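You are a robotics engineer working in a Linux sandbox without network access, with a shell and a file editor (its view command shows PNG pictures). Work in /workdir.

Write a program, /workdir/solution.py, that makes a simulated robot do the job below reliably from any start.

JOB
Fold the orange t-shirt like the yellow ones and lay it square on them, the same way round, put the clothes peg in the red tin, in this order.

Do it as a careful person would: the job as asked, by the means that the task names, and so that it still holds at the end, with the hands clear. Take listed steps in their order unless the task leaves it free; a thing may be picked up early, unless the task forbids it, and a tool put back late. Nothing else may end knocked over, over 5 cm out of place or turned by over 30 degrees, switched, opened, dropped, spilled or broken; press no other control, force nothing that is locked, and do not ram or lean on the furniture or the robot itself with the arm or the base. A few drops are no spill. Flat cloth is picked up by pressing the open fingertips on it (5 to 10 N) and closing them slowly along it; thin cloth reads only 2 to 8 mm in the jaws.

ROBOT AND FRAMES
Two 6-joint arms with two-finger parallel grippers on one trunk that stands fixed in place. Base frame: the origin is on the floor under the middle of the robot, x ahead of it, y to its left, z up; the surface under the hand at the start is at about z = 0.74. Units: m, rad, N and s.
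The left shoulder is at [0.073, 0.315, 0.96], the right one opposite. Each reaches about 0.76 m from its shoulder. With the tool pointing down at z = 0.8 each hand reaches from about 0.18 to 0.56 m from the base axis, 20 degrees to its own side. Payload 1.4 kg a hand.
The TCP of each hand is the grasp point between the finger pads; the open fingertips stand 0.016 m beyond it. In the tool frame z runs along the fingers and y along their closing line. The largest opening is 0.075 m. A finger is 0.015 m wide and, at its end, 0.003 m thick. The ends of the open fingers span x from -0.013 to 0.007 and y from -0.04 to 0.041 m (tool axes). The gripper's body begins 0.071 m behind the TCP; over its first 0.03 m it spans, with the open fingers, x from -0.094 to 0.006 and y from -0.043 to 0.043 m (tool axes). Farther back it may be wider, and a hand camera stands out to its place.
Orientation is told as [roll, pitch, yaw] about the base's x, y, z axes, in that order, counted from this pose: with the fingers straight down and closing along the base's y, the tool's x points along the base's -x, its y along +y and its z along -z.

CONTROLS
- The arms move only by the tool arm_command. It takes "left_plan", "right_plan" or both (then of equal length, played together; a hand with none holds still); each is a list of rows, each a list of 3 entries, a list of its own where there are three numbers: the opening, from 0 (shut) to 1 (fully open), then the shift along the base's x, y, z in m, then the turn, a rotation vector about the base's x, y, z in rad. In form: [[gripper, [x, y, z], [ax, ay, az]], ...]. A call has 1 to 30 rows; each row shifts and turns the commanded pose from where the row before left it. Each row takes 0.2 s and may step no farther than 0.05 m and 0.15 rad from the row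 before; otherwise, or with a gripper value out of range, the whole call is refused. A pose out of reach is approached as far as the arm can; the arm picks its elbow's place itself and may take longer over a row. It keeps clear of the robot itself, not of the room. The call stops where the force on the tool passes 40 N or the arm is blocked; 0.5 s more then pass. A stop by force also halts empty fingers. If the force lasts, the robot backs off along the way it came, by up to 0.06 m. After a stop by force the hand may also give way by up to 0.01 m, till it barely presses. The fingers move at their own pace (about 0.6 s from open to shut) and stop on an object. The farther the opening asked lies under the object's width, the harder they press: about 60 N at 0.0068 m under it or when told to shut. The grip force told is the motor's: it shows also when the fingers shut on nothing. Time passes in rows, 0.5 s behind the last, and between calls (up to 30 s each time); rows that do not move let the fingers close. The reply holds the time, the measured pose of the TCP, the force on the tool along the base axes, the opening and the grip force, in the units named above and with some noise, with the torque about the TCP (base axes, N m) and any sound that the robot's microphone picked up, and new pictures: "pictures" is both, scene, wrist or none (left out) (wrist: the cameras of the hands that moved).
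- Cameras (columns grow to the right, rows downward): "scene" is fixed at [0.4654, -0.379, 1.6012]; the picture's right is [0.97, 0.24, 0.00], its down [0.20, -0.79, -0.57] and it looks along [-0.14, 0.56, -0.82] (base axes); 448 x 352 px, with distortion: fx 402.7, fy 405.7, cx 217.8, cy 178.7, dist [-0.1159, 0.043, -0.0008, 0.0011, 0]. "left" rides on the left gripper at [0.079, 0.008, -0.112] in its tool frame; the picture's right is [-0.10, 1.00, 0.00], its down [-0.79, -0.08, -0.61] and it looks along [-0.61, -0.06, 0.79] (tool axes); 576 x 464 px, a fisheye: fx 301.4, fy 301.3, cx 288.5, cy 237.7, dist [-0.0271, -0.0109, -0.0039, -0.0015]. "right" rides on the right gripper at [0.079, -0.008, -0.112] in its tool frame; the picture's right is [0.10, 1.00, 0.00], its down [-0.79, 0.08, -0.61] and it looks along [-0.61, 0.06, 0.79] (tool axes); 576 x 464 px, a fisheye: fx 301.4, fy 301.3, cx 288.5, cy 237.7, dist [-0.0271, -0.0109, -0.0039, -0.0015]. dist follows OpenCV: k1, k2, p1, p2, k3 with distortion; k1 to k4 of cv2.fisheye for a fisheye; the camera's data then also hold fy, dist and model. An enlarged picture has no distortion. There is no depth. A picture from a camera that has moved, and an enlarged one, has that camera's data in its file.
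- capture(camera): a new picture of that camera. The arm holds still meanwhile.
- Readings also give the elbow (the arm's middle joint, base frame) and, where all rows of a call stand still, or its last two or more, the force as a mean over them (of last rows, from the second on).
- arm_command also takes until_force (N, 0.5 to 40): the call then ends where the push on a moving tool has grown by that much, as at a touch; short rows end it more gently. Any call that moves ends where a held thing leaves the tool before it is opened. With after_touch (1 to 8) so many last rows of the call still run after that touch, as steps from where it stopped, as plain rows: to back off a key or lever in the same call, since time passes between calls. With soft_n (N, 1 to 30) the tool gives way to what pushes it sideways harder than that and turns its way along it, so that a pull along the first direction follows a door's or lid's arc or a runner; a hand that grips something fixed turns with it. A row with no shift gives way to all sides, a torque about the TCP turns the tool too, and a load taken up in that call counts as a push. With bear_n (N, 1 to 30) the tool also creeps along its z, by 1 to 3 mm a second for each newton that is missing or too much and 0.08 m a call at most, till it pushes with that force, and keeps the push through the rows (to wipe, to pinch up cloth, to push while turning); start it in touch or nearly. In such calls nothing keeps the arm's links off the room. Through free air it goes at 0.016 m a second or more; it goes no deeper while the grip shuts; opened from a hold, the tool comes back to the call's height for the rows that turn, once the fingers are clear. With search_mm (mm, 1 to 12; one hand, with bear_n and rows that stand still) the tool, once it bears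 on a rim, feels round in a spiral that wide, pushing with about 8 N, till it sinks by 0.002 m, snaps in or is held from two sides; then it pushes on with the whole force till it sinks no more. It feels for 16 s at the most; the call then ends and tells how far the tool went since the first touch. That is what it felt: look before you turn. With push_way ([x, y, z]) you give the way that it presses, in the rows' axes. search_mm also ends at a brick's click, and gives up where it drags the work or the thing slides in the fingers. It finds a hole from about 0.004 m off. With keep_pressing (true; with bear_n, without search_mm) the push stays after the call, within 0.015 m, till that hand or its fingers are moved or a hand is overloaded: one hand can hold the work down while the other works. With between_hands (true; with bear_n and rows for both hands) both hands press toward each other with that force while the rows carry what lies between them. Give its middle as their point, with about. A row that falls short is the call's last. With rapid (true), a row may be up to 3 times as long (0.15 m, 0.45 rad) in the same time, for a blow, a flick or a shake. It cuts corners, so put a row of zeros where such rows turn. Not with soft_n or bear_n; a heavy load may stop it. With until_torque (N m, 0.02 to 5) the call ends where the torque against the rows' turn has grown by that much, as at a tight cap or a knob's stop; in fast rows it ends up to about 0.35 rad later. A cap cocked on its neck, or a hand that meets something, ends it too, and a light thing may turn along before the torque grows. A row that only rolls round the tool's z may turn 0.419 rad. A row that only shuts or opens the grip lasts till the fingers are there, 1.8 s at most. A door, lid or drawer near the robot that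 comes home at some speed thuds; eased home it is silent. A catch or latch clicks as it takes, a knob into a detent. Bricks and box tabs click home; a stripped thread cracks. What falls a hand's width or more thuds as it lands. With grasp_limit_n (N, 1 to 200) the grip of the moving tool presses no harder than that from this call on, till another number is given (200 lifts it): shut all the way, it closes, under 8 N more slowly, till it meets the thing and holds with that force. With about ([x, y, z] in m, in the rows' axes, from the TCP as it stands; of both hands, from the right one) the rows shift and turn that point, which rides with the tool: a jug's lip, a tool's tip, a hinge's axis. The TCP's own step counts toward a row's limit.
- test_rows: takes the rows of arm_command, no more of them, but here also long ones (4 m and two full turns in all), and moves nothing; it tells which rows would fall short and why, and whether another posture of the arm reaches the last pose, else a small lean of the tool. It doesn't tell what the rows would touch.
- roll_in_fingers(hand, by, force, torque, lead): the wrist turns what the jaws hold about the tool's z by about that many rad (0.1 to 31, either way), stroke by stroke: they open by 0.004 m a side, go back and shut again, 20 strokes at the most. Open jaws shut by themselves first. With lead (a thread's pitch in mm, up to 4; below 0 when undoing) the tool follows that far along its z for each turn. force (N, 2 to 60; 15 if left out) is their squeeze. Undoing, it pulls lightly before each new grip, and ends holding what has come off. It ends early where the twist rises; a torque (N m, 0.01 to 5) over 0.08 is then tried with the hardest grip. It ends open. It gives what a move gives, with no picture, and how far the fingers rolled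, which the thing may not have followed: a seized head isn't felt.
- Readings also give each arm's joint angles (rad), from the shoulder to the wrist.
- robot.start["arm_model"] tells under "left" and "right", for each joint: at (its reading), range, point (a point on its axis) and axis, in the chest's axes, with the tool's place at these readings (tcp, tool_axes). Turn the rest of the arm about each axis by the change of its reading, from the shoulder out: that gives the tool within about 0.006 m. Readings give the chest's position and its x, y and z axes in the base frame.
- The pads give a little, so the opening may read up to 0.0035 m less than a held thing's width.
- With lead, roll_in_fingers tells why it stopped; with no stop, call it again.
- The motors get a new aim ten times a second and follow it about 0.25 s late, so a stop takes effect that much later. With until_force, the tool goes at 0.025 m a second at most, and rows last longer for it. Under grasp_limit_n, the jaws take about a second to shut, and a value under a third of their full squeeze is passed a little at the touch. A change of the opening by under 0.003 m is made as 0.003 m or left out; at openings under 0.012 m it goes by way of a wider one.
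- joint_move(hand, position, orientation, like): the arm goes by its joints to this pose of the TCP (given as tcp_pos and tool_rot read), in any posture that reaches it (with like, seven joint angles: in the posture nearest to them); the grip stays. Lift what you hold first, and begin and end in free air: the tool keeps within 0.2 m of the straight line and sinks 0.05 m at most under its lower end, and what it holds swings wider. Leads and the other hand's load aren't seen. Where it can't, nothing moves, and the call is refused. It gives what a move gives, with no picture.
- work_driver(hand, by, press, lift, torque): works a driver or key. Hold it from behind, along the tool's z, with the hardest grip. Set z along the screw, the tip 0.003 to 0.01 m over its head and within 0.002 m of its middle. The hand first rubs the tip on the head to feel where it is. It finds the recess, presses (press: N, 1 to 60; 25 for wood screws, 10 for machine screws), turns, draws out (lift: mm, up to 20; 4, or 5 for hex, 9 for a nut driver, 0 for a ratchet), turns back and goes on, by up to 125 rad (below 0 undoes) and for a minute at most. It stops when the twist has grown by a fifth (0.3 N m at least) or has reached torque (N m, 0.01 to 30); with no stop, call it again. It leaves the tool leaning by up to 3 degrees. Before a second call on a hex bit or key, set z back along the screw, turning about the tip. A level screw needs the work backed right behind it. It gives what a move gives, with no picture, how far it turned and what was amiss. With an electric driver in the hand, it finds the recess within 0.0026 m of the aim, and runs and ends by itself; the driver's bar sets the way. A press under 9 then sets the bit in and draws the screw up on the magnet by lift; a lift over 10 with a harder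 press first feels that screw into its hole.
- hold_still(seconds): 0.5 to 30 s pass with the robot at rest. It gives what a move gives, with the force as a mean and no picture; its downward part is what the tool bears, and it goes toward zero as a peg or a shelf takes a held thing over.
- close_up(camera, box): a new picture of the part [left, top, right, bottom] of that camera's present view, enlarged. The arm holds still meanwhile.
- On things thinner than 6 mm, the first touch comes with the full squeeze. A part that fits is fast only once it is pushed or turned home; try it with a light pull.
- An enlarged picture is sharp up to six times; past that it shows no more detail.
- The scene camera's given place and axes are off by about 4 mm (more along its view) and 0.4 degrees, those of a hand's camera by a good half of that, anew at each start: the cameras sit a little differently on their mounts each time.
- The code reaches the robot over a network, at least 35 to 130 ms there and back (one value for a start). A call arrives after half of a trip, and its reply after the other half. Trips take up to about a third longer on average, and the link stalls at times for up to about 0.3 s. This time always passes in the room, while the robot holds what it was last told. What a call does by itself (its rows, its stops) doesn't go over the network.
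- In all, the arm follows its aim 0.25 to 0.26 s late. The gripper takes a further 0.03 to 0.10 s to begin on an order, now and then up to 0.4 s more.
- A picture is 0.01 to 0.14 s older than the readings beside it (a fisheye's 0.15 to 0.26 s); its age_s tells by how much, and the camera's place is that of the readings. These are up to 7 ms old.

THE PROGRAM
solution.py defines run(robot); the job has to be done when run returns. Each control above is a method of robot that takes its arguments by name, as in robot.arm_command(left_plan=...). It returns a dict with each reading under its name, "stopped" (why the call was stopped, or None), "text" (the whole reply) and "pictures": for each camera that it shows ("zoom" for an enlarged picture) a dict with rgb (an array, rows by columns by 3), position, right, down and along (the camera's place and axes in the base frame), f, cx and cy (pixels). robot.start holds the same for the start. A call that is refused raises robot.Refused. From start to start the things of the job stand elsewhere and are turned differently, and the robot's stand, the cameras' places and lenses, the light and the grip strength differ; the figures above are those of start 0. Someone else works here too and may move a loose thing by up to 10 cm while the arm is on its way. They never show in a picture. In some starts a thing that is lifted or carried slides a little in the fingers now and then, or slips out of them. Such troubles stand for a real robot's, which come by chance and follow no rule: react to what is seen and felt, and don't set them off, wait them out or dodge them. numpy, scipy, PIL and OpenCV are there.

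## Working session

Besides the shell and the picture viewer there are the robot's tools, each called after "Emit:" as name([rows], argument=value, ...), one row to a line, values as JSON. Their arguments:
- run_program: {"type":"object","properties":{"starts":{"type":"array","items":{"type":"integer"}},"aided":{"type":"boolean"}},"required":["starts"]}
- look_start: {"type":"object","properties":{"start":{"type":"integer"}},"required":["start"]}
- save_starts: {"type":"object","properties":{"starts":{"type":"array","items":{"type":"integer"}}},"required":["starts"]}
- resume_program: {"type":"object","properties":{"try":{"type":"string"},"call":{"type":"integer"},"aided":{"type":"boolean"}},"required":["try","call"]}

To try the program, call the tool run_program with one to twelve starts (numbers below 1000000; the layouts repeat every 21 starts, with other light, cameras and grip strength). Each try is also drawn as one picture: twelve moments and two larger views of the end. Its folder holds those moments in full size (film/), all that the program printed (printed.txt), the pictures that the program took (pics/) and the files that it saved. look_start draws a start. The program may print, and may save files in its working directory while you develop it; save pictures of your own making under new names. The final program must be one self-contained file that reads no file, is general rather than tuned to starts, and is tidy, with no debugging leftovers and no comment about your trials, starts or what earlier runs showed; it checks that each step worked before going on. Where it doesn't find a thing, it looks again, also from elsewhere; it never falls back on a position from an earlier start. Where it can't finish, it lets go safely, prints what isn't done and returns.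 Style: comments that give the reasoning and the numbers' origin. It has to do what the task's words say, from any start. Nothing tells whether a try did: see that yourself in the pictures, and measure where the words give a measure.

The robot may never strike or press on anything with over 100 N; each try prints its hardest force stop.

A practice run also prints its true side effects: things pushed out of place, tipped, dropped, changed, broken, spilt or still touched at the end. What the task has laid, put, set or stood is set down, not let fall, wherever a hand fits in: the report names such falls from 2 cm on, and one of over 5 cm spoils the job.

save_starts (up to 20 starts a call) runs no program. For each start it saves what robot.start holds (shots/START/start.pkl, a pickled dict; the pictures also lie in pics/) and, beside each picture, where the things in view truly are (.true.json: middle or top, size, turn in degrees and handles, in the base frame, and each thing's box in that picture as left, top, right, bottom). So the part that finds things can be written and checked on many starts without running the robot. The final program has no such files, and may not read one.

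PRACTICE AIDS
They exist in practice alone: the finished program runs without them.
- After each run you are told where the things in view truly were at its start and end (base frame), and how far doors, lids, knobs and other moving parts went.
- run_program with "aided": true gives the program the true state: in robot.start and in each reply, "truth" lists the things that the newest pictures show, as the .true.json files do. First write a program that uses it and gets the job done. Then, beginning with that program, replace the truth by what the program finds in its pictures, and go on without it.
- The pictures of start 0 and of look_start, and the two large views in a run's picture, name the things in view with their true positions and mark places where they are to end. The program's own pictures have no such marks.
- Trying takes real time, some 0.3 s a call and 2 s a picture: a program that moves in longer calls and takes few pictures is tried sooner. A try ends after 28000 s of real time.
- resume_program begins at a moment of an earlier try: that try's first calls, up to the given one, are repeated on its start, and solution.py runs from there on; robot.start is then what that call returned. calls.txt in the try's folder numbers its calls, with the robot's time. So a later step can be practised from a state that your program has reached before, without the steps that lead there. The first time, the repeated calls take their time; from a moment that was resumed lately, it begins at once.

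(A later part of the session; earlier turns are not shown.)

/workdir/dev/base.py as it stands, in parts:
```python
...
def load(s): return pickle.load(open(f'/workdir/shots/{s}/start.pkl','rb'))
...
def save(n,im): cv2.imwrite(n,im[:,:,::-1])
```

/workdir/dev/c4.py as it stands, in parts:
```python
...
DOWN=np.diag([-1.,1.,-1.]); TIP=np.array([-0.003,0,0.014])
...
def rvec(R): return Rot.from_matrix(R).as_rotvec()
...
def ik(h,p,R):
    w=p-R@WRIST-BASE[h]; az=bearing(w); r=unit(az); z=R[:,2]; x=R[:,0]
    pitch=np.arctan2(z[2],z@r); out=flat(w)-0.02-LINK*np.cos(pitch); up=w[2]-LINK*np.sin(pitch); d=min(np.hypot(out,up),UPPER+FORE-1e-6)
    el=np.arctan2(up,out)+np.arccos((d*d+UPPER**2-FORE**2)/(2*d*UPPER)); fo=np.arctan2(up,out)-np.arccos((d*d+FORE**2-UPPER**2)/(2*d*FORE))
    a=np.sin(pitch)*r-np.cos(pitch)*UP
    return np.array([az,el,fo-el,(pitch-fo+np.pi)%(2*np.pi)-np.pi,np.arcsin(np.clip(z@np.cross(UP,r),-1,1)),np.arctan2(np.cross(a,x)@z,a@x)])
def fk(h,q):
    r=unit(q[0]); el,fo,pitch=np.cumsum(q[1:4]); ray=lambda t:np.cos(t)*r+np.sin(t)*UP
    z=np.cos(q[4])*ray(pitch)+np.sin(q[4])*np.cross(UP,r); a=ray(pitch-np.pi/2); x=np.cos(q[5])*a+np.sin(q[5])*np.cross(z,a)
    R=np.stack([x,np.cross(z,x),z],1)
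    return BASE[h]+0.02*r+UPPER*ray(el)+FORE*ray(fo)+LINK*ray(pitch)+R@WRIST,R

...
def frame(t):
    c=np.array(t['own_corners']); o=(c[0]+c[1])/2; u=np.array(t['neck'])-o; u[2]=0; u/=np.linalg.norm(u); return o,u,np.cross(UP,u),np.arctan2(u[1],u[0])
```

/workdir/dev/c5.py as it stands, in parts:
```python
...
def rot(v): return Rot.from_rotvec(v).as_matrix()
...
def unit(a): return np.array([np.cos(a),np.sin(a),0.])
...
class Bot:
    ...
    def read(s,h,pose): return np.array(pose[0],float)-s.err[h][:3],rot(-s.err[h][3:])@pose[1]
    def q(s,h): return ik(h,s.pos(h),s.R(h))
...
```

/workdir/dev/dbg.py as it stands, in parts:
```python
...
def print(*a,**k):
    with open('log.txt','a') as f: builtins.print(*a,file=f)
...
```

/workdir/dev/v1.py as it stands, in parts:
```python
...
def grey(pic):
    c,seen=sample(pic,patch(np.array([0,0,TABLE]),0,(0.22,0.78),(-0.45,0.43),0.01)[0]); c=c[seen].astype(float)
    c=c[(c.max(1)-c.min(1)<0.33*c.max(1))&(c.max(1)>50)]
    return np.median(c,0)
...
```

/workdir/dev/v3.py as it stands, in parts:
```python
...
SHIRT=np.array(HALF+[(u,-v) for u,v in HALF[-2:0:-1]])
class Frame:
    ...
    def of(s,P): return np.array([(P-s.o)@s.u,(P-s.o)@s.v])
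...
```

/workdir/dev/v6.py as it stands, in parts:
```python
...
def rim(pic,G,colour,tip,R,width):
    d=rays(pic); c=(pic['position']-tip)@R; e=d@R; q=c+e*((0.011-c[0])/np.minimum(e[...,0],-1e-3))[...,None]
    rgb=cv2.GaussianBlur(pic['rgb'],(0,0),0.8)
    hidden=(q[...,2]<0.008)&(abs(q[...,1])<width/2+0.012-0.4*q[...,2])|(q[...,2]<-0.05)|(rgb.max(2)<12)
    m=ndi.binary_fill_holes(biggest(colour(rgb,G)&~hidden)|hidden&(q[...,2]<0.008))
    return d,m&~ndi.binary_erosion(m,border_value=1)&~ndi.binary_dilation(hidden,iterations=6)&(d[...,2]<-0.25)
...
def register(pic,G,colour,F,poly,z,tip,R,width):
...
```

Emit:
run_program(starts=[4,7,8,11,17,19], aided=true)

```text
start 4: the program ran to its end; ended at 90 s after 69 calls; force stops 0; side effects: none; picture: runs/022_start4/film.png
truly, at the start (base frame, m): orange t-shirt middle [0.492, -0.098, 0.742], its own corners (two of the hem, then the upper outer ends) [[0.234, 0.025, 0.742], [0.294, -0.303, 0.742], [0.65, -0.326, 0.743], [0.56, 0.171, 0.743]], the middle of its top edge [0.692, -0.062, 0.742], 100% lying open; clothes peg middle [0.515, 0.396, 0.747], turned -73.0 degrees; peg tin top [0.668, 0.339, 0.744], turned -112.0 degrees; folded yellow t-shirt middle [0.336, 0.309, 0.771], turned -88.0 degrees; folded yellow t-shirt middle [0.347, 0.302, 0.75], turned -90.0 degrees
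truly, at the end (base frame, m): orange t-shirt middle [0.492, -0.098, 0.742], its own corners (two of the hem, then the upper outer ends) [[0.234, 0.025, 0.742], [0.294, -0.303, 0.742], [0.65, -0.326, 0.743], [0.56, 0.171, 0.743]], the middle of its top edge [0.692, -0.062, 0.742], 100% lying open; clothes peg middle [0.515, 0.396, 0.747], turned -73.0 degrees; peg tin top [0.668, 0.339, 0.744], turned -112.0 degrees; gable with a hole middle [0.295, -0.535, 0.777], turned 0.0 degrees; porch post middle [0.29, -0.475, 0.764], turned -90.0 degrees; long plain log middle [0.295, -0.595, 0.75], turned 0.0 degrees; porch post middle [0.37, -0.475, 0.764], turned -90.0 degrees; long green log middle [0.295, -0.645, 0.75], turned 0.0 degrees; long plain log middle [0.295, -0.695, 0.75], turned 0.0 degrees; long plain log middle [0.295, -0.745, 0.75], turned 0.0 degrees; plain gable middle [0.475, -0.535, 0.777], turned 0.0 degrees; chimney middle [0.47, -0.475, 0.759], turned -90.0 degrees; long green log middle [0.475, -0.595, 0.75], turned 0.0 degrees; long plain log middle [0.475, -0.645, 0.75], turned 0.0 degrees; long plain log middle [0.475, -0.695, 0.75], turned 0.0 degrees; folded yellow t-shirt middle [0.336, 0.309, 0.771], turned -88.0 degrees

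start 7: the program ran to its end; ended at 95 s after 69 calls; force stops 0; side effects: none; picture: runs/022_start7/film.png
truly, at the start (base frame, m): orange t-shirt middle [0.46, -0.157, 0.742], its own corners (two of the hem, then the upper outer ends) [[0.235, 0.017, 0.742], [0.223, -0.315, 0.742], [0.566, -0.413, 0.743], [0.583, 0.091, 0.742]], the middle of its top edge [0.663, -0.164, 0.742], 100% lying open; clothes peg middle [0.524, 0.334, 0.747], turned -87.0 degrees; peg tin top [0.736, 0.279, 0.744], turned -86.0 degrees; folded yellow t-shirt middle [0.356, 0.293, 0.771], turned -84.0 degrees; folded yellow t-shirt middle [0.369, 0.291, 0.75], turned -86.0 degrees
truly, at the end (base frame, m): orange t-shirt middle [0.46, -0.157, 0.742], its own corners (two of the hem, then the upper outer ends) [[0.235, 0.017, 0.742], [0.223, -0.315, 0.742], [0.566, -0.413, 0.743], [0.583, 0.091, 0.742]], the middle of its top edge [0.663, -0.164, 0.742], 100% lying open; clothes peg middle [0.524, 0.334, 0.747], turned -87.0 degrees; peg tin top [0.736, 0.279, 0.744], turned -86.0 degrees; porch post middle [0.29, -0.525, 0.764], turned -90.0 degrees; gable with a hole middle [0.295, -0.585, 0.777], turned 0.0 degrees; porch post middle [0.37, -0.525, 0.764], turned -90.0 degrees; long plain log middle [0.295, -0.645, 0.75], turned 0.0 degrees; long green log middle [0.295, -0.695, 0.75], turned 0.0 degrees; chimney middle [0.47, -0.525, 0.759], turned -90.0 degrees; long plain log middle [0.295, -0.745, 0.75], turned 0.0 degrees; plain gable middle [0.475, -0.585, 0.777], turned 0.0 degrees; long green log middle [0.475, -0.645, 0.75], turned 0.0 degrees; long plain log middle [0.295, -0.795, 0.75], turned 0.0 degrees; long plain log middle [0.475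, -0.695, 0.75], turned 0.0 degrees; folded yellow t-shirt middle [0.356, 0.293, 0.771], turned -84.0 degrees; long plain log middle [0.475, -0.745, 0.75], turned 0.0 degrees

start 8: the program ran to its end; ended at 92 s after 69 calls; force stops 0; side effects: none; picture: runs/022_start8/film.png
truly, at the start (base frame, m): orange t-shirt middle [0.458, -0.14, 0.742], its own corners (two of the hem, then the upper outer ends) [[0.218, 0.014, 0.742], [0.236, -0.318, 0.742], [0.586, -0.386, 0.743], [0.559, 0.118, 0.743]], the middle of its top edge [0.661, -0.129, 0.742], 100% lying open; clothes peg middle [0.554, 0.269, 0.747], turned -76.0 degrees; peg tin top [0.667, 0.286, 0.744], turned -72.0 degrees; folded yellow t-shirt middle [0.347, 0.293, 0.771], turned -92.0 degrees; folded yellow t-shirt middle [0.357, 0.283, 0.75], turned -94.0 degrees
truly, at the end (base frame, m): orange t-shirt middle [0.458, -0.14, 0.742], its own corners (two of the hem, then the upper outer ends) [[0.218, 0.014, 0.742], [0.236, -0.318, 0.742], [0.586, -0.386, 0.743], [0.559, 0.118, 0.743]], the middle of its top edge [0.661, -0.129, 0.742], 100% lying open; clothes peg middle [0.554, 0.269, 0.747], turned -76.0 degrees; peg tin top [0.667, 0.286, 0.744], turned -72.0 degrees; porch post middle [0.29, -0.525, 0.764], turned -90.0 degrees; gable with a hole middle [0.295, -0.585, 0.777], turned 0.0 degrees; porch post middle [0.37, -0.525, 0.764], turned -90.0 degrees; long plain log middle [0.295, -0.645, 0.75], turned 0.0 degrees; long green log middle [0.295, -0.695, 0.75], turned 0.0 degrees; long plain log middle [0.295, -0.745, 0.75], turned 0.0 degrees; chimney middle [0.47, -0.525, 0.759], turned -90.0 degrees; plain gable middle [0.475, -0.585, 0.777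], turned 0.0 degrees; long green log middle [0.475, -0.645, 0.75], turned 0.0 degrees; long plain log middle [0.295, -0.795, 0.75], turned 0.0 degrees; long plain log middle [0.475, -0.695, 0.75], turned 0.0 degrees; folded yellow t-shirt middle [0.347, 0.293, 0.771], turned -92.0 degrees; long plain log middle [0.475, -0.745, 0.75], turned 0.0 degrees

start 11: the program ran to its end; ended at 93 s after 69 calls; force stops 0; side effects: none; picture: runs/022_start11/film.png
truly, at the start (base frame, m): orange t-shirt middle [0.503, -0.158, 0.742], its own corners (two of the hem, then the upper outer ends) [[0.224, -0.1, 0.742], [0.358, -0.404, 0.742], [0.709, -0.343, 0.743], [0.506, 0.119, 0.743]], the middle of its top edge [0.688, -0.077, 0.742], 100% lying open; clothes peg middle [0.539, 0.258, 0.747], turned -83.0 degrees; peg tin top [0.679, 0.31, 0.744], turned -94.0 degrees; folded yellow t-shirt middle [0.314, 0.307, 0.771], turned -93.0 degrees; folded yellow t-shirt middle [0.324, 0.296, 0.75], turned -95.0 degrees; red tin middle [0.679, 0.31, 0.76], turned -94.0 degrees
truly, at the end (base frame, m): orange t-shirt middle [0.503, -0.158, 0.742], its own corners (two of the hem, then the upper outer ends) [[0.224, -0.1, 0.742], [0.358, -0.404, 0.742], [0.709, -0.343, 0.743], [0.506, 0.119, 0.743]], the middle of its top edge [0.688, -0.077, 0.742], 100% lying open; clothes peg middle [0.539, 0.258, 0.747], turned -83.0 degrees; peg tin top [0.679, 0.31, 0.744], turned -94.0 degrees; porch post middle [0.29, -0.525, 0.764], turned -90.0 degrees; gable with a hole middle [0.295, -0.585, 0.777], turned 0.0 degrees; porch post middle [0.37, -0.525, 0.764], turned -90.0 degrees; long plain log middle [0.295, -0.645, 0.75], turned 0.0 degrees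; long green log middle [0.295, -0.695, 0.75], turned 0.0 degrees; long plain log middle [0.295, -0.745, 0.75], turned 0.0 degrees; chimney middle [0.47, -0.525, 0.759], turned -90.0 degrees; plain gable middle [0.475, -0.585, 0.777], turned 0.0 degrees; long plain log middle [0.295, -0.795, 0.75], turned 0.0 degrees; long green log middle [0.475, -0.645, 0.75], turned 0.0 degrees; long plain log middle [0.475, -0.695, 0.75], turned 0.0 degrees; folded yellow t-shirt middle [0.314, 0.307, 0.771], turned -93.0 degrees; long plain log middle [0.475, -0.745, 0.75], turned 0.0 degrees

start 17: the program ran to its end; ended at 88 s after 69 calls; force stops 0; side effects: none; picture: runs/022_start17/film.png
truly, at the start (base frame, m): orange t-shirt middle [0.501, -0.162, 0.742], its own corners (two of the hem, then the upper outer ends) [[0.261, -0.008, 0.742], [0.279, -0.34, 0.742], [0.629, -0.408, 0.743], [0.602, 0.096, 0.743]], the middle of its top edge [0.704, -0.151, 0.742], 100% lying open; clothes peg middle [0.557, 0.347, 0.747], turned -110.0 degrees; peg tin top [0.752, 0.306, 0.744], turned -78.0 degrees; folded yellow t-shirt middle [0.34, 0.304, 0.771], turned -101.0 degrees; folded yellow t-shirt middle [0.348, 0.291, 0.75], turned -104.0 degrees
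truly, at the end (base frame, m): orange t-shirt middle [0.501, -0.162, 0.742], its own corners (two of the hem, then the upper outer ends) [[0.261, -0.008, 0.742], [0.279, -0.34, 0.742], [0.629, -0.408, 0.743], [0.602, 0.096, 0.743]], the middle of its top edge [0.704, -0.151, 0.742], 100% lying open; clothes peg middle [0.557, 0.347, 0.747], turned -110.0 degrees; peg tin top [0.752, 0.306, 0.744], turned -78.0 degrees; porch post middle [0.29, -0.525, 0.764], turned -90.0 degrees; gable with a hole middle [0.295, -0.585, 0.777], turned 0.0 degrees; porch post middle [0.37, -0.525, 0.764], turned -90.0 degrees; long plain log middle [0.295, -0.645, 0.75], turned 0.0 degrees; long green log middle [0.295, -0.695, 0.75], turned 0.0 degrees; long plain log middle [0.295, -0.745, 0.75], turned 0.0 degrees; chimney middle [0.47, -0.525, 0.759], turned -90.0 degrees; plain gable middle [0.475, -0.585, 0.777], turned 0.0 degrees; long green log middle [0.475, -0.645, 0.75], turned 0.0 degrees; long plain log middle [0.295, -0.795, 0.75], turned 0.0 degrees; long plain log middle [0.475, -0.695, 0.75], turned 0.0 degrees; folded yellow t-shirt middle [0.34, 0.304, 0.771], turned -101.0 degrees; long plain log middle [0.475, -0.745, 0.75], turned 0.0 degrees

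start 19: the program ran to its end; ended at 92 s after 69 calls; force stops 0; side effects: none; picture: runs/022_start19/film.png
truly, at the start (base frame, m): orange t-shirt middle [0.517, -0.125, 0.742], its own corners (two of the hem, then the upper outer ends) [[0.237, -0.068, 0.742], [0.373, -0.372, 0.742], [0.724, -0.309, 0.743], [0.518, 0.151, 0.742]], the middle of its top edge [0.702, -0.043, 0.742], 100% lying open; clothes peg middle [0.558, 0.218, 0.747], turned 61.0 degrees; peg tin top [0.669, 0.301, 0.744], turned -98.0 degrees; folded yellow t-shirt middle [0.336, 0.322, 0.771], turned -94.0 degrees; folded yellow t-shirt middle [0.345, 0.309, 0.75], turned -97.0 degrees
truly, at the end (base frame, m): orange t-shirt middle [0.517, -0.125, 0.742], its own corners (two of the hem, then the upper outer ends) [[0.237, -0.068, 0.742], [0.373, -0.372, 0.742], [0.724, -0.309, 0.743], [0.518, 0.151, 0.742]], the middle of its top edge [0.702, -0.043, 0.742], 100% lying open; clothes peg middle [0.558, 0.218, 0.747], turned 61.0 degrees; peg tin top [0.669, 0.301, 0.744], turned -98.0 degrees; porch post middle [0.29, -0.525, 0.764], turned -90.0 degrees; gable with a hole middle [0.295, -0.585, 0.777], turned 0.0 degrees; porch post middle [0.37, -0.525, 0.764], turned -90.0 degrees; long plain log middle [0.295, -0.645, 0.75], turned 0.0 degrees; long green log middle [0.295, -0.695, 0.75], turned 0.0 degrees; long plain log middle [0.295, -0.745, 0.75], turned 0.0 degrees; chimney middle [0.47, -0.525, 0.759], turned -90.0 degrees; plain gable middle [0.475, -0.585, 0.777], turned 0.0 degrees; long green log middle [0.475, -0.645, 0.75], turned 0.0 degrees; long plain log middle [0.295, -0.795, 0.75], turned 0.0 degrees; folded yellow t-shirt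 middle [0.336, 0.322, 0.771], turned -94.0 degrees; long plain log middle [0.475, -0.695, 0.75], turned 0.0 degrees; folded yellow t-shirt middle [0.345, 0.309, 0.75], turned -97.0 degrees
```

```bash
cd /workdir/dev; cat > cal1.py <<'EOF'
import sys,pickle
from base import load,truth,save
from c4 import *
for f in ('v1','v3','v6'): exec(open(f+'.py').read())
def jac(h,q,at=TIP):
    p,R=fk(h,q); J=[]
    for i in range(6):
        p2,R2=fk(h,q+1e-5*np.eye(6)[i]); J.append(np.r_[p2+R2@at-p-R@at,rvec(R2@R.T)]/1e-5)
    return np.array(J).T
def sdist(P,poly):
    a=poly; e=np.roll(poly,-1,0)-a; d=P[:,None]-a; t=np.clip((d*e).sum(2)/(e*e).sum(1),0,1); r=d-t[...,None]*e; n=np.linalg.norm(r,axis=2); i=n.argmin(1); k=np.arange(len(P))
    return n[k,i]*np.sign(e[i,0]*d[k,i,1]-e[i,1]*d[k,i,0])
if __name__=='__main__':
  out=[]
  for s in (4,7,8,11,17,19):
    K=pickle.load(open(f'/workdir/runs/022_start{s}/kept.pkl','rb')); o,u,v,a=frame([t for t in K[0]['truth'] if t['name'].startswith('orange')][0]); F=Frame(o,a)
    for n,k in enumerate(K[1:]):
        h=k['h']; L=k['last']; R=Rot.from_euler('xyz',L[h+'_tool_rot']).as_matrix()@DOWN; P=np.array(L[h+'_tcp_pos']); tip=P+R@TIP; p=k['pic']
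        d,m=rim(p,grey(p),pale_orange,tip,R,L[h+'_width']); x,miss,N=register(p,grey(p),pale_orange,F,SHIRT,0.002,tip,R,L[h+'_width']); q=ik(h,P,R)
        out.append(dict(s=s,n=n,h=h,d=d[m],c=p['position'],tip=tip,R=R,q=q,J=jac(h,q),x=x,miss=miss,F=(o,a),slip=k['slip'],ja=np.array(L[h+'_joint angles'])))
        if s in (4,7): print(s,n,h[0],np.degrees(q).round().astype(int),(x[:3]*1e3).round().astype(int),np.degrees(np.linalg.solve(out[-1]['J'],x)).round(1),round(miss,2),N)
  pickle.dump(out,open('cal.pkl','wb'))
EOF
python3 cal1.py | sed 's/  */ /g'
```

```text
Traceback (most recent call last):
  File "/workdir/dev/cal1.py", line 18, in <module>
    h=k['h']; L=k['last']; R=Rot.from_euler('xyz',L[h+'_tool_rot']).as_matrix()@DOWN; P=np.array(L[h+'_tcp_pos']); tip=P+R@TIP; p=k['pic']
                                                  ~^^^^^^^^^^^^^^^
KeyError: 'left_tool_rot'
```

```bash
cd /workdir/dev; python3 - <<'EOF'
s=open('cal1.py').read()
s=s.replace("L=k['last']; R=Rot.from_euler('xyz',L[h+'_tool_rot']).as_matrix()@DOWN; P=np.array(L[h+'_tcp_pos']); tip=P+R@TIP; p=k['pic']",
"p=k['pic']; L={h+'_width':0.015,h+'_joint angles':0}; S=load(s); R0=Rot.from_euler('xyz',S[h+'_tool_rot']).as_matrix()@DOWN; ax=lambda p:np.array([p['right'],p['down'],p['along']]).T; p0=S['pictures'][h]; R=ax(p)@ax(p0).T@R0; P=p['position']-R@R0.T@(p0['position']-np.array(S[h+'_tcp_pos'])); tip=P+R@TIP")
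open('cal1.py','w').write(s)
EOF
python3 cal1.py | sed 's/  */ /g'
```

```text
4 0 l [-21 88 -89 -79 -4 23] [1 2 0] [-0.3 -0.4 0.4 -0.1 1.7 -2.8] 0.16 78
4 1 l [-49 43 -43 -94 -5 -48] [12 3 0] [0.1 0.3 0.3 0.9 3.2 1.1] 0.19 198
4 2 l [-41 45 -58 -95 -21 -37] [11 0 -3] [-0.4 -2.6 5. -2.8 3.9 -2.8] 0.16 112
4 3 l [-42 66 -71 -80 1 -25] [-2 0 -1] [-0.2 -1.7 2.1 -2.5 0.6 -3.1] 0.13 132
4 4 l [-51 56 -64 -67 -21 -35] [ 4 5 -3] [-0.3 -1.1 2.5 -3.2 3.5 -1.7] 0.16 162
4 5 l [-22 43 -44 -86 -38 84] [ 3 -1 -1] [-1. -2.2 4.6 -2.1 2.9 -5.9] 0.34 228
4 6 l [-21 54 -40 -93 -51 87] [ 16 2 -15] [ -0.7 -9.8 15.6 -10.2 5.3 -0.1] 0.47 206
4 7 l [-40 42 -30 -84 -5 50] [ 8 -2 9] [ 0.7 -3.3 8.1 -4.6 -0.9 0.6] 0.28 195
4 8 l [-47 40 -28 -76 14 -45] [ 4 2 -1] [-0.1 -1.8 3.2 -1.8 1.6 0.9] 0.5 232
4 9 l [ -50 40 -30 -80 9 -111] [ 6 3 -1] [-0.5 -2.6 5. -3.5 3.6 0.3] 0.26 218
4 10 l [-51 33 -27 -60 30 -69] [-10 9 -3] [ -0.3 8.1 -16.7 9. 0.8 -3.1] 0.47 181
4 11 l [-49 43 -43 -94 -4 -49] [14 -3 -2] [-0.3 -0. 0.6 1.8 3.9 -3.5] 0.18 210
4 12 l [-22 44 -45 -85 -38 84] [4 0 1] [-1.1 -1.3 3.5 -0.8 3.6 -6.7] 0.28 226
4 13 l [ -3 75 -85 -79 -45 88] [-1 1 -4] [-1.3 -0.4 0.9 0. 3.1 -4.1] 0.36 250
4 14 l [ -27 100 -106 -70 -23 57] [ 2 -2 2] [-0.2 -0.7 1.2 -0.6 -0. 0.4] 0.34 214
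4 15 l [ 26 97 -136 14 -64 108] [-11 5 -4] [ 0.5 6.1 1. -14.5 3.3 1.2] 0.32 94
4 16 l [ -6 94 -94 -88 -5 84] [ 4 -7 -2] [-2.2 1.7 -2.1 3.6 1.1 -3.5] 0.27 54
4 17 l [ 4 80 -80 -85 0 4] [ 3 -6 4] [-2.1 -1. 2. -1.3 1.8 -1.5] 0.24 127
4 18 r [ 25 69 -75 -93 5 26] [ 1 -6 0] [-0.3 3.3 -3.4 3.1 -1.5 -0.1] 0.19 197
4 19 r [ 19 50 -43 -94 0 18] [-5 5 3] [ 0.4 2.2 -3. 1.8 1. -0.5] 0.26 210
4 20 r [ 29 45 -47 -53 -5 8] [-18 -2 -4] [ 1.5 4.4 -8.4 3.6 -2.8 1.8] 0.72 278
4 21 r [ 13 52 -57 -54 -10 15] [-5 12 -4] [ 1.3 5.6 -11.8 11.1 0.8 -2. ] 0.64 242
4 22 r [ 30 39 -30 -57 -24 29] [-8 -6 -4] [ 0.1 8.1 -16.9 11.1 -0.4 -1.8] 0.56 126
4 23 r [ 0 75 -96 -53 37 -66] [9 1 4] [ 0.5 1.6 -2. 5.3 -1. 4.2] 0.33 241
4 24 r [-13 76 -70 -89 50 -83] [ 9 -1 1] [ 1. 2.9 -3.2 6.6 -1.9 1.5] 0.32 157
4 25 r [ 25 56 -48 -94 5 -55] [2 2 2] [-0.6 4.4 -6.2 5.6 2.1 -2.2] 0.28 182
4 26 r [ 30 61 -59 -93 -14 110] [1 2 4] [ 0.1 1.9 -2.1 2.9 -0.2 -5.1] 0.27 179
4 27 r [ 19 50 -42 -94 0 20] [6 5 2] [ 0.4 0.8 -0.7 2. -0.6 3.2] 0.27 208
4 28 r [ 0 75 -95 -56 37 -67] [ 1 -2 1] [ 0.3 1.8 -2.1 3. -1.7 2.8] 0.4 245
4 29 r [ 15 97 -107 -68 39 -72] [1 2 3] [ 1.4 2.7 -1.7 2.8 -1.8 1.2] 0.32 154
4 30 r [ 50 53 -47 -80 6 -19] [8 8 5] [ 0.1 1.9 -2.5 4.4 0.3 -4. ] 0.29 194
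4 31 r [ 62 47 -42 -64 13 -20] [0 0 0] [ 0. 0. -0. -0. 0. -0.] 9 31
7 0 l [-20 88 -90 -78 -4 24] [-1 1 0] [-0.6 -1.2 1.2 -1.4 1.3 -0.7] 0.16 68
7 1 l [-49 42 -43 -94 -5 -49] [10 1 -2] [-0.1 -2.9 5.2 -2.9 2.7 1.3] 0.19 196
7 2 l [-41 45 -58 -95 -21 -37] [ 8 1 -2] [-0.4 -2.5 4.7 -3.1 3.1 -0.6] 0.3 119
7 3 l [-42 66 -71 -81 2 -24] [ 0 4 -1] [-0. -1.6 2.1 -2.5 1. -0.3] 0.2 133
7 4 l [-50 55 -62 -68 -22 -35] [ 6 4 -4] [-0.5 -3.3 6.2 -6.4 3.9 0.9] 0.22 188
7 5 l [-21 43 -44 -86 -38 86] [ 1 1 -2] [-0.6 -0.8 1.6 -0.8 2. -2.2] 0.41 243
7 6 l [-21 54 -40 -94 -52 88] [10 -2 -5] [-0.5 -6.8 11.4 -7.3 2.3 0.9] 0.43 204
7 7 l [-40 41 -28 -85 -4 50] [ 2 2 -2] [ 0.4 -0.8 1. -0.7 -0.3 1.4] 0.27 218
7 8 l [-47 40 -27 -77 15 -46] [ 5 5 -6] [ 0.2 -3.3 5.1 -3.5 1.5 1.4] 0.53 227
7 9 l [ -50 39 -28 -80 8 -111] [ 5 2 -7] [-0.3 -5.2 9.1 -6.2 2.9 1.3] 0.24 191
7 10 l [-51 33 -28 -59 31 -67] [ -1 13 -11] [ 0.4 5.5 -13. 8.2 0.4 2.6] 0.67 252
7 11 l [-50 42 -42 -95 -5 -48] [ 8 -1 -3] [-0.5 -3.2 5.5 -3.1 3.2 -0.8] 0.18 197
7 12 l [-22 43 -46 -85 -38 85] [ 0 1 -2] [-0.5 -1.1 2. -1.3 1.9 -1.5] 0.46 239
7 13 l [ -4 75 -86 -76 -45 86] [-1 -4 0] [-1.3 -0.2 0.7 -0.1 1.5 -1.9] 0.35 220
7 14 l [ -27 100 -107 -70 -21 56] [-2 -2 -2] [-0.7 -0.9 0.5 -0.6 0.2 0.8] 0.25 156
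7 15 l [ 27 96 -134 14 -66 109] [-2 -2 -2] [-0.7 1.7 -0.2 -2.6 2. -0.5] 0.29 67
7 16 l [ -5 92 -94 -88 -4 83] [0 0 0] [ 0. -0. 0. -0. 0. 0.] 9 25
7 17 l [ 4 80 -81 -84 0 3] [ 0 -6 1] [-1.5 -1.2 1.4 -1.6 0.6 -0.3] 0.22 113
7 18 r [ 26 70 -76 -95 5 27] [ 6 -1 -1] [ 0. -1.1 1.4 -0.2 -0.6 -2.3] 0.19 194
7 19 r [ 19 48 -39 -95 0 18] [ 8 4 -1] [ 0.1 -4.5 7.4 -3.8 0.6 -1.9] 0.31 209
7 20 r [ 30 45 -48 -54 -6 8] [-10 -5 -9] [ 0.8 -0.6 0.1 -2.6 -1.9 -1.2] 0.47 189
7 21 r [ 13 52 -57 -55 -10 15] [-5 5 -7] [ 1. 3.2 -7.7 6.8 -0.4 -2.9] 0.59 212
7 22 r [ 30 37 -25 -60 -24 29] [0 4 0] [ 0.3 -3.3 6.8 -4.5 0.7 -2.9] 0.4 68
7 23 r [ 0 75 -96 -54 38 -67] [11 2 1] [ 0.7 -2.1 3.2 -0.7 -1.1 1.2] 0.28 183
7 24 r [-13 76 -71 -89 50 -83] [10 4 2] [ 1.5 0.2 0.4 3. -1.2 1.5] 0.52 190
7 25 r [ 24 56 -49 -93 5 -56] [10 5 1] [-0.5 -3.2 5.5 -2.9 1.7 -3.7] 0.29 179
7 26 r [ 29 61 -58 -94 -14 110] [-1 -1 0] [ 0.2 -1.3 2. -1.4 -1. -4.1] 0.31 195
7 27 r [ 19 50 -42 -95 1 20] [7 1 0] [ 0. -4.4 7.2 -4.2 -0.4 -0.5] 0.27 212
7 28 r [ 0 75 -95 -55 38 -67] [ 6 1 -1] [ 0.8 -2.3 3.5 -2.4 -1.7 0.8] 0.28 183
7 29 r [ 15 98 -108 -68 39 -72] [10 2 1] [ 1. -3.1 3.7 -1.7 -1.9 -1.1] 0.4 209
7 30 r [ 50 53 -46 -83 5 -19] [10 7 -5] [ 0.1 -4.3 5.9 -2.4 -0.4 -3.8] 0.27 155
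7 31 r [ 62 48 -44 -62 14 -21] [ -4 -126 -3] [ -0.8 -4.4 20.9 -48.1 -14.2 -5.6] 1.5 115
```

```bash
cd /workdir/dev; cat > cal2.py <<'EOF'
from cal1 import *
A=pickle.load(open('cal.pkl','rb')); im=np.full((1000,1200,3),255,np.uint8); px=lambda P:(np.c_[600-P[:,1]*2000,960-P[:,0]*2000]).round().astype(int)
for k in A:
    if k['miss']>0.8: continue
    x=k['x']; R=rot(x[3:]); o=k['tip']+x[:3]+R@(k['c']-k['tip']); e=k['d']@R.T; t=(TABLE+0.002-o[2])/e[:,2]; P=Frame(*k['F']).of(o+t[:,None]*e).T
    for (a,b),ez,tt in zip(px(P),e[:,2],t):
        if 0<=a<1200 and 0<=b<1000 and tt<0.45: im[b,a]=(0,0,255) if ez<-0.7 else (0,180,0) if ez<-0.5 else (255,150,150)
cv2.polylines(im,[px(SHIRT).astype(np.int32)],True,(0,0,0),1); save('o.png',im)
EOF
python3 cal2.py
```

```text
(no output)
```

View /workdir/dev/o.png

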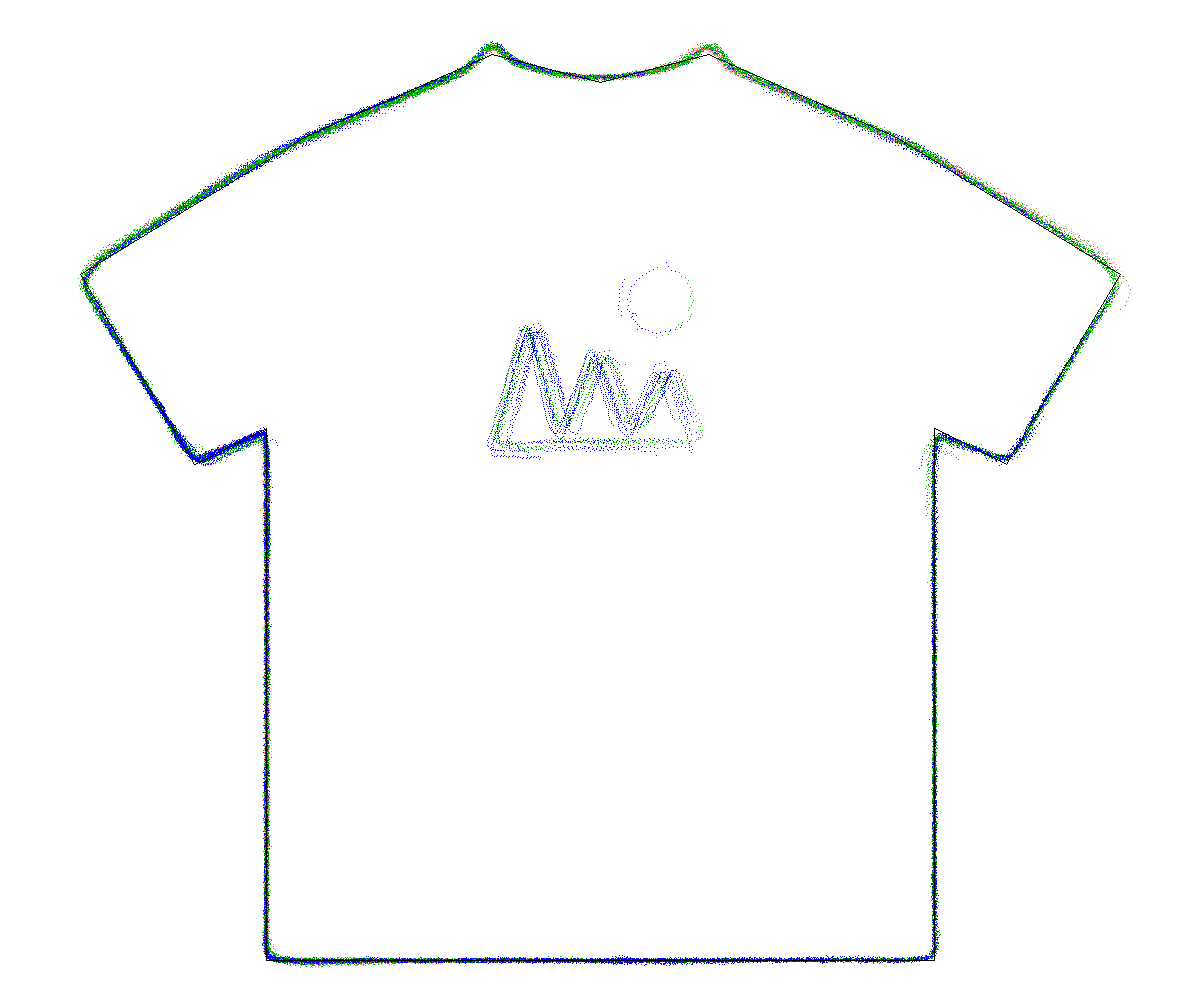

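```bash
cd /workdir/dev; cat > cal3.py <<'EOF'
from cal1 import *
A=[k for k in pickle.load(open('cal.pkl','rb')) if k['miss']<0.8]
def hit(k,x,d,z=0.003):
    R=rot(x[3:]); o=k['tip']+x[:3]+R@(k['c']-k['tip']); e=d@R.T; t=(TABLE+z-o[2])/e[:,2]; return Frame(*k['F']).of(o+t[:,None]*e).T,t,e
def grav(h,q):
    def U(q):
        r=unit(q[0]); el,fo,pitch=np.cumsum(q[1:4]); p,R=fk(h,q); z1=UPPER*np.sin(el); z2=z1+FORE*np.sin(fo); z3=z2+LINK*np.sin(pitch)
        return 9.81*(1.2*z1*0.6+1.0*(z1+z2)/2+0.45*(z2+z3)/2+0.35*z3+0.75*((p+R@np.array([-0.035,0,-0.11]))[2]-0.96))
    return np.array([(U(q+1e-5*np.eye(6)[i])-U(q))/1e-5 for i in range(6)])
for k in A:
    x=k['x']; P,t,e=hit(k,x,k['d']); s=sdist(P,SHIRT); ok=(abs(s)<0.005)&~((P[:,0]>0.425)&(abs(P[:,1])<0.075))&(t<0.55); d=k['d'][ok]
    sg=np.hypot(0.001/abs(e[ok,2]),t[ok]/300/abs(e[ok,2])*0.7)*np.sqrt(max(len(d),1)/25)
    f=lambda x:sdist(hit(k,x,d)[0],SHIRT)/sg; r=f(x); Jm=np.array([(f(x+1e-5*np.eye(6)[i])-r)/1e-5 for i in range(6)]).T
    Q,Rm=np.linalg.qr(Jm); k['W']=Rm; k['y']=Rm@x-Q.T@r; k['g']=grav(k['h'],k['q']); del k['d']
pickle.dump(A,open('cal3.pkl','wb')); print(np.std([k['g'] for k in A],0),np.mean([k['g'] for k in A],0))
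EOF
python3 cal3.py
cat > cal4.py <<'EOF'
from cal1 import *
from scipy.optimize import minimize
A=pickle.load(open('cal3.pkl','rb')); groups={}
for k in A: groups.setdefault((k['s'],k['h']),[]).append(k)
def mount(k):
    R=k['R']; c=k['c']-k['tip']; M=np.zeros((6,6)); M[:3,:3]=R; M[3:,3:]=R; M[:3,3:]=-np.cross(R.T,c).T; return M
def feats(k):
    g=k['g']; E=np.eye(6); return np.array([E[j]*k['slip'][j] for j in range(6)]+[E[j]*g[j] for j in (1,2,3,4)]+[E[j]*np.tanh(g[j]/0.15) for j in (3,4,5)]).T
names=['slip%d'%j for j in range(1,7)]+['g2','g3','g4','g5','sg4','sg5','sg6']
def solve(p,verbose=False):
    s0,s1=np.exp(p[:6]),np.exp(p[6:12]); H=0; b=0; c=0; ld=0; st=[]
    for key,G in groups.items():
        B=np.vstack([k['W']@np.c_[k['J']*s0,mount(k)*[0.0023,0.0023,0.0023,0.004,0.004,0.004]] for k in G]); C=B@B.T+np.eye(len(B))*np.exp(p[12])
        for i,k in enumerate(G): M=k['W']@k['J']*s1; C[6*i:6*i+6,6*i:6*i+6]+=M@M.T
        X=np.vstack([k['W']@k['J']@feats(k) for k in G]); y=np.concatenate([k['y'] for k in G]); L=np.linalg.cholesky(C); Xw=np.linalg.solve(L,X); yw=np.linalg.solve(L,y)
        H=H+Xw.T@Xw; b=b+Xw.T@yw; c+=yw@yw; ld+=2*np.log(np.diag(L)).sum(); st.append((key,G,B,C,X,y))
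    H=H+np.eye(len(H))/0.03**2; w=np.linalg.solve(H,b)
    if verbose:
        print({n:(round(a,2),round(e,2)) for n,a,e in zip(names,np.degrees(w).tolist(),np.degrees(np.sqrt(np.diag(np.linalg.inv(H)))).tolist())})
        for key,G,B,C,X,y in st:
            al=np.linalg.solve(C,y-X@w); z=B.T@al; print(key,np.degrees(z[:6]*s0).round(1),(z[6:9]*2.3).round(1))
            if key[0] in (4,):
                for i,k in enumerate(G): print('    ',k['n'],np.degrees(s1**2*((k['W']@k['J']).T@al[6*i:6*i+6])+feats(k)@w).round(1)[3:],k['slip'].round(1)[3:],k['g'].round(2)[3:])
    return c-b@w+ld
p=np.r_[np.log(D([0.5,0.5,0.5,1.5,1.5,1.5,0.2,0.2,0.2,0.5,0.8,1.])),0]
r=minimize(solve,p,method='L-BFGS-B',options=dict(maxiter=25)); print(r.fun,np.degrees(np.exp(r.x[:12])).round(2),np.exp(r.x[12])); solve(r.x,True)
EOF
time python3 cal4.py | sed 's/  */ /g'
```

```text
[1.32033526e-11 2.59801653e+00 2.91572313e-01 3.34290059e-01
 1.33218515e-01 1.49417383e-02] [-9.86864911e-13  9.23619852e+00  5.20507456e+00  2.33204407e-01
 -2.61297911e-02  1.03029052e-04]
4200.957688317314 [0.32 0.31 0.03 0.63 1.03 2.1 0.19 0.33 0.03 0.76 0.61 1.22] 1.6602446248986402
{'slip1': (-0.29, 0.04), 'slip2': (-0.32, 0.05), 'slip3': (0.01, 0.06), 'slip4': (-0.99, 0.08), 'slip5': (-0.95, 0.08), 'slip6': (-1.63, 0.1), 'g2': (-0.07, 0.01), 'g3': (0.09, 0.03), 'g4': (-1.29, 0.34), 'g5': (-2.05, 1.35), 'sg4': (0.41, 0.17), 'sg5': (0.44, 0.34), 'sg6': (1.38, 0.9)}
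(4, 'left') [-0.5 -0. -0. -0.3 2.1 -1.9] [-3.2 1.5 -3.5]
 0 [-0.7 0.4 -1. ] [ 1. -1. 1.] [ 0.16 -0. 0. ]
 1 [1. 0.9 2.7] [-1. -1. -1.] [-0.13 -0.08 -0. ]
 2 [ 1.2 1.4 -1. ] [-1. -1. 1.] [-0.46 -0.18 -0.01]
 3 [-1.2 -1.5 -1.4] [1. 1. 1.] [ 0.05 -0.02 -0. ]
 4 [-1.4 0.8 0.3] [ 1. -1. -1.] [ 0.3 -0.18 -0.03]
 5 [ 1.4 0.8 -4.3] [-1. -1. 1.] [ 0.07 -0.2 0. ]
 6 [ 0.5 3.1 -0.5] [-1. -1. 1.] [ 0.25 -0.28 0.01]
 7 [ 0.3 -1.5 1.8] [-1. 1. -1.] [0.38 0.01 0.01]
 8 [ 0.1 -0.6 2.8] [-1. 1. -1.] [ 0.57 0.05 -0.01]
 9 [-0.1 0.7 2.5] [-1. -1. -1.] [ 0.5 0. -0.02]
 10 [-1.3 -1.1 -2.8] [1. 1. 1.] [ 0.77 0.13 -0.03]
 11 [ 2.1 1.5 -1.7] [-1. -1. 1.] [-0.14 -0.08 0. ]
 12 [ 1.9 1.3 -4.7] [-1. -1. 1.] [ 0.07 -0.2 -0. ]
 13 [ 0.9 0.8 -1.5] [-1. -1. 1.] [ 0.04 -0.25 -0. ]
 14 [ 0.1 -1.7 2.3] [ 1. 1. -1.] [ 0.29 -0.1 -0. ]
 15 [-4.1 1.4 -0.9] [ 1. -1. 0.9] [ 1.1 -0.15 0.06]
 16 [ 2. -0.9 1.6] [-1. 1. -1.] [0.04 0.03 0. ]
 17 [-0.1 -1. 1.8] [ 0.2 1. -1. ] [ 0.06 0. -0. ]
(4, 'right') [ 0.1 0.6 0. 0.4 -0. -0.6] [ 3.8 1.9 -0.2]
 18 [ 0.4 -1.4 0.5] [-1. 1. 1.] [-0.26 0.07 0. ]
 19 [-0.5 1.1 0.2] [-1. -1. -1.] [0.02 0.02 0. ]
 20 [-2.7 0.4 0.4] [ 1. -1. -1.] [ 0.71 -0.02 -0. ]
 21 [ 1.8 1.4 -1.1] [-1. -1. 1.] [ 0.66 -0.04 -0. ]
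 22 [-0.3 0.4 -1. ] [-1. -1. 1.] [ 0.88 -0.1 0. ]
 23 [ 2.5 -0.7 3.6] [-1. 1. -1.] [ 0.34 0.19 -0. ]
 24 [ 3.1 -0.9 0.7] [-1. 1. -1.] [ 0.15 0.27 -0. ]
 25 [ 1.2 1.8 -1.3] [-1. -1. 1.] [ 0.06 -0.02 -0. ]
 26 [ 0.9 -0. -4.2] [-1. -0.7 1. ] [-0.01 -0.04 0. ]
 27 [ 1. -0.5 3.8] [-1. 1. -1.] [0.03 0.02 0. ]
 28 [ 0.4 -1.5 2.6] [-1. 1. -1.] [0.31 0.2 0. ]
 29 [ 0.2 -0.5 -0.9] [-1. 1. 0.1] [ 0.26 0.21 -0. ]
 30 [ 2.1 0.6 -3.5] [-1. -1. 1.] [0.3 0.02 0. ]
(7, 'left') [ 0.1 -0.2 0. -0.9 0.8 0.8] [-1.8 0.8 0.5]
(7, 'right') [ 0.3 -0.4 0. -0.6 -0.3 -1.7] [-4.6 -2.2 -2. ]
(8, 'left') [ 0.5 0.1 0. 0.2 -1.3 1. ] [-5.1 1.5 1. ]
(8, 'right') [ 0.2 -0. 0. 0.1 -1.5 2.8] [-1.5 -1.1 -0.9]
(11, 'left') [-0.2 0.3 0. 0.9 0.5 -0.5] [-4.1 2.1 2.7]
(11, 'right') [ 0.2 0.2 0. 0.8 0.1 -4.6] [ 1.4 1.1 -0.2]
(17, 'left') [ 0. 0. -0. 0.4 -0.1 -0.5] [-2.1 -0.3 3.1]
(17, 'right') [-0.1 -0.1 0. -0.2 0.2 3.1] [-2.4 -2.9 0.6]
(19, 'left') [ 0.2 0.1 -0. -0.2 0.1 -1.3] [ 1.2 0.9 -2. ]
(19, 'right') [ 0.3 -0.3 0. -1. -1.6 -0.7] [-4.4 -2.7 3.6]
real	0m5.824s
user	0m8.112s
sys	0m0.146s
```

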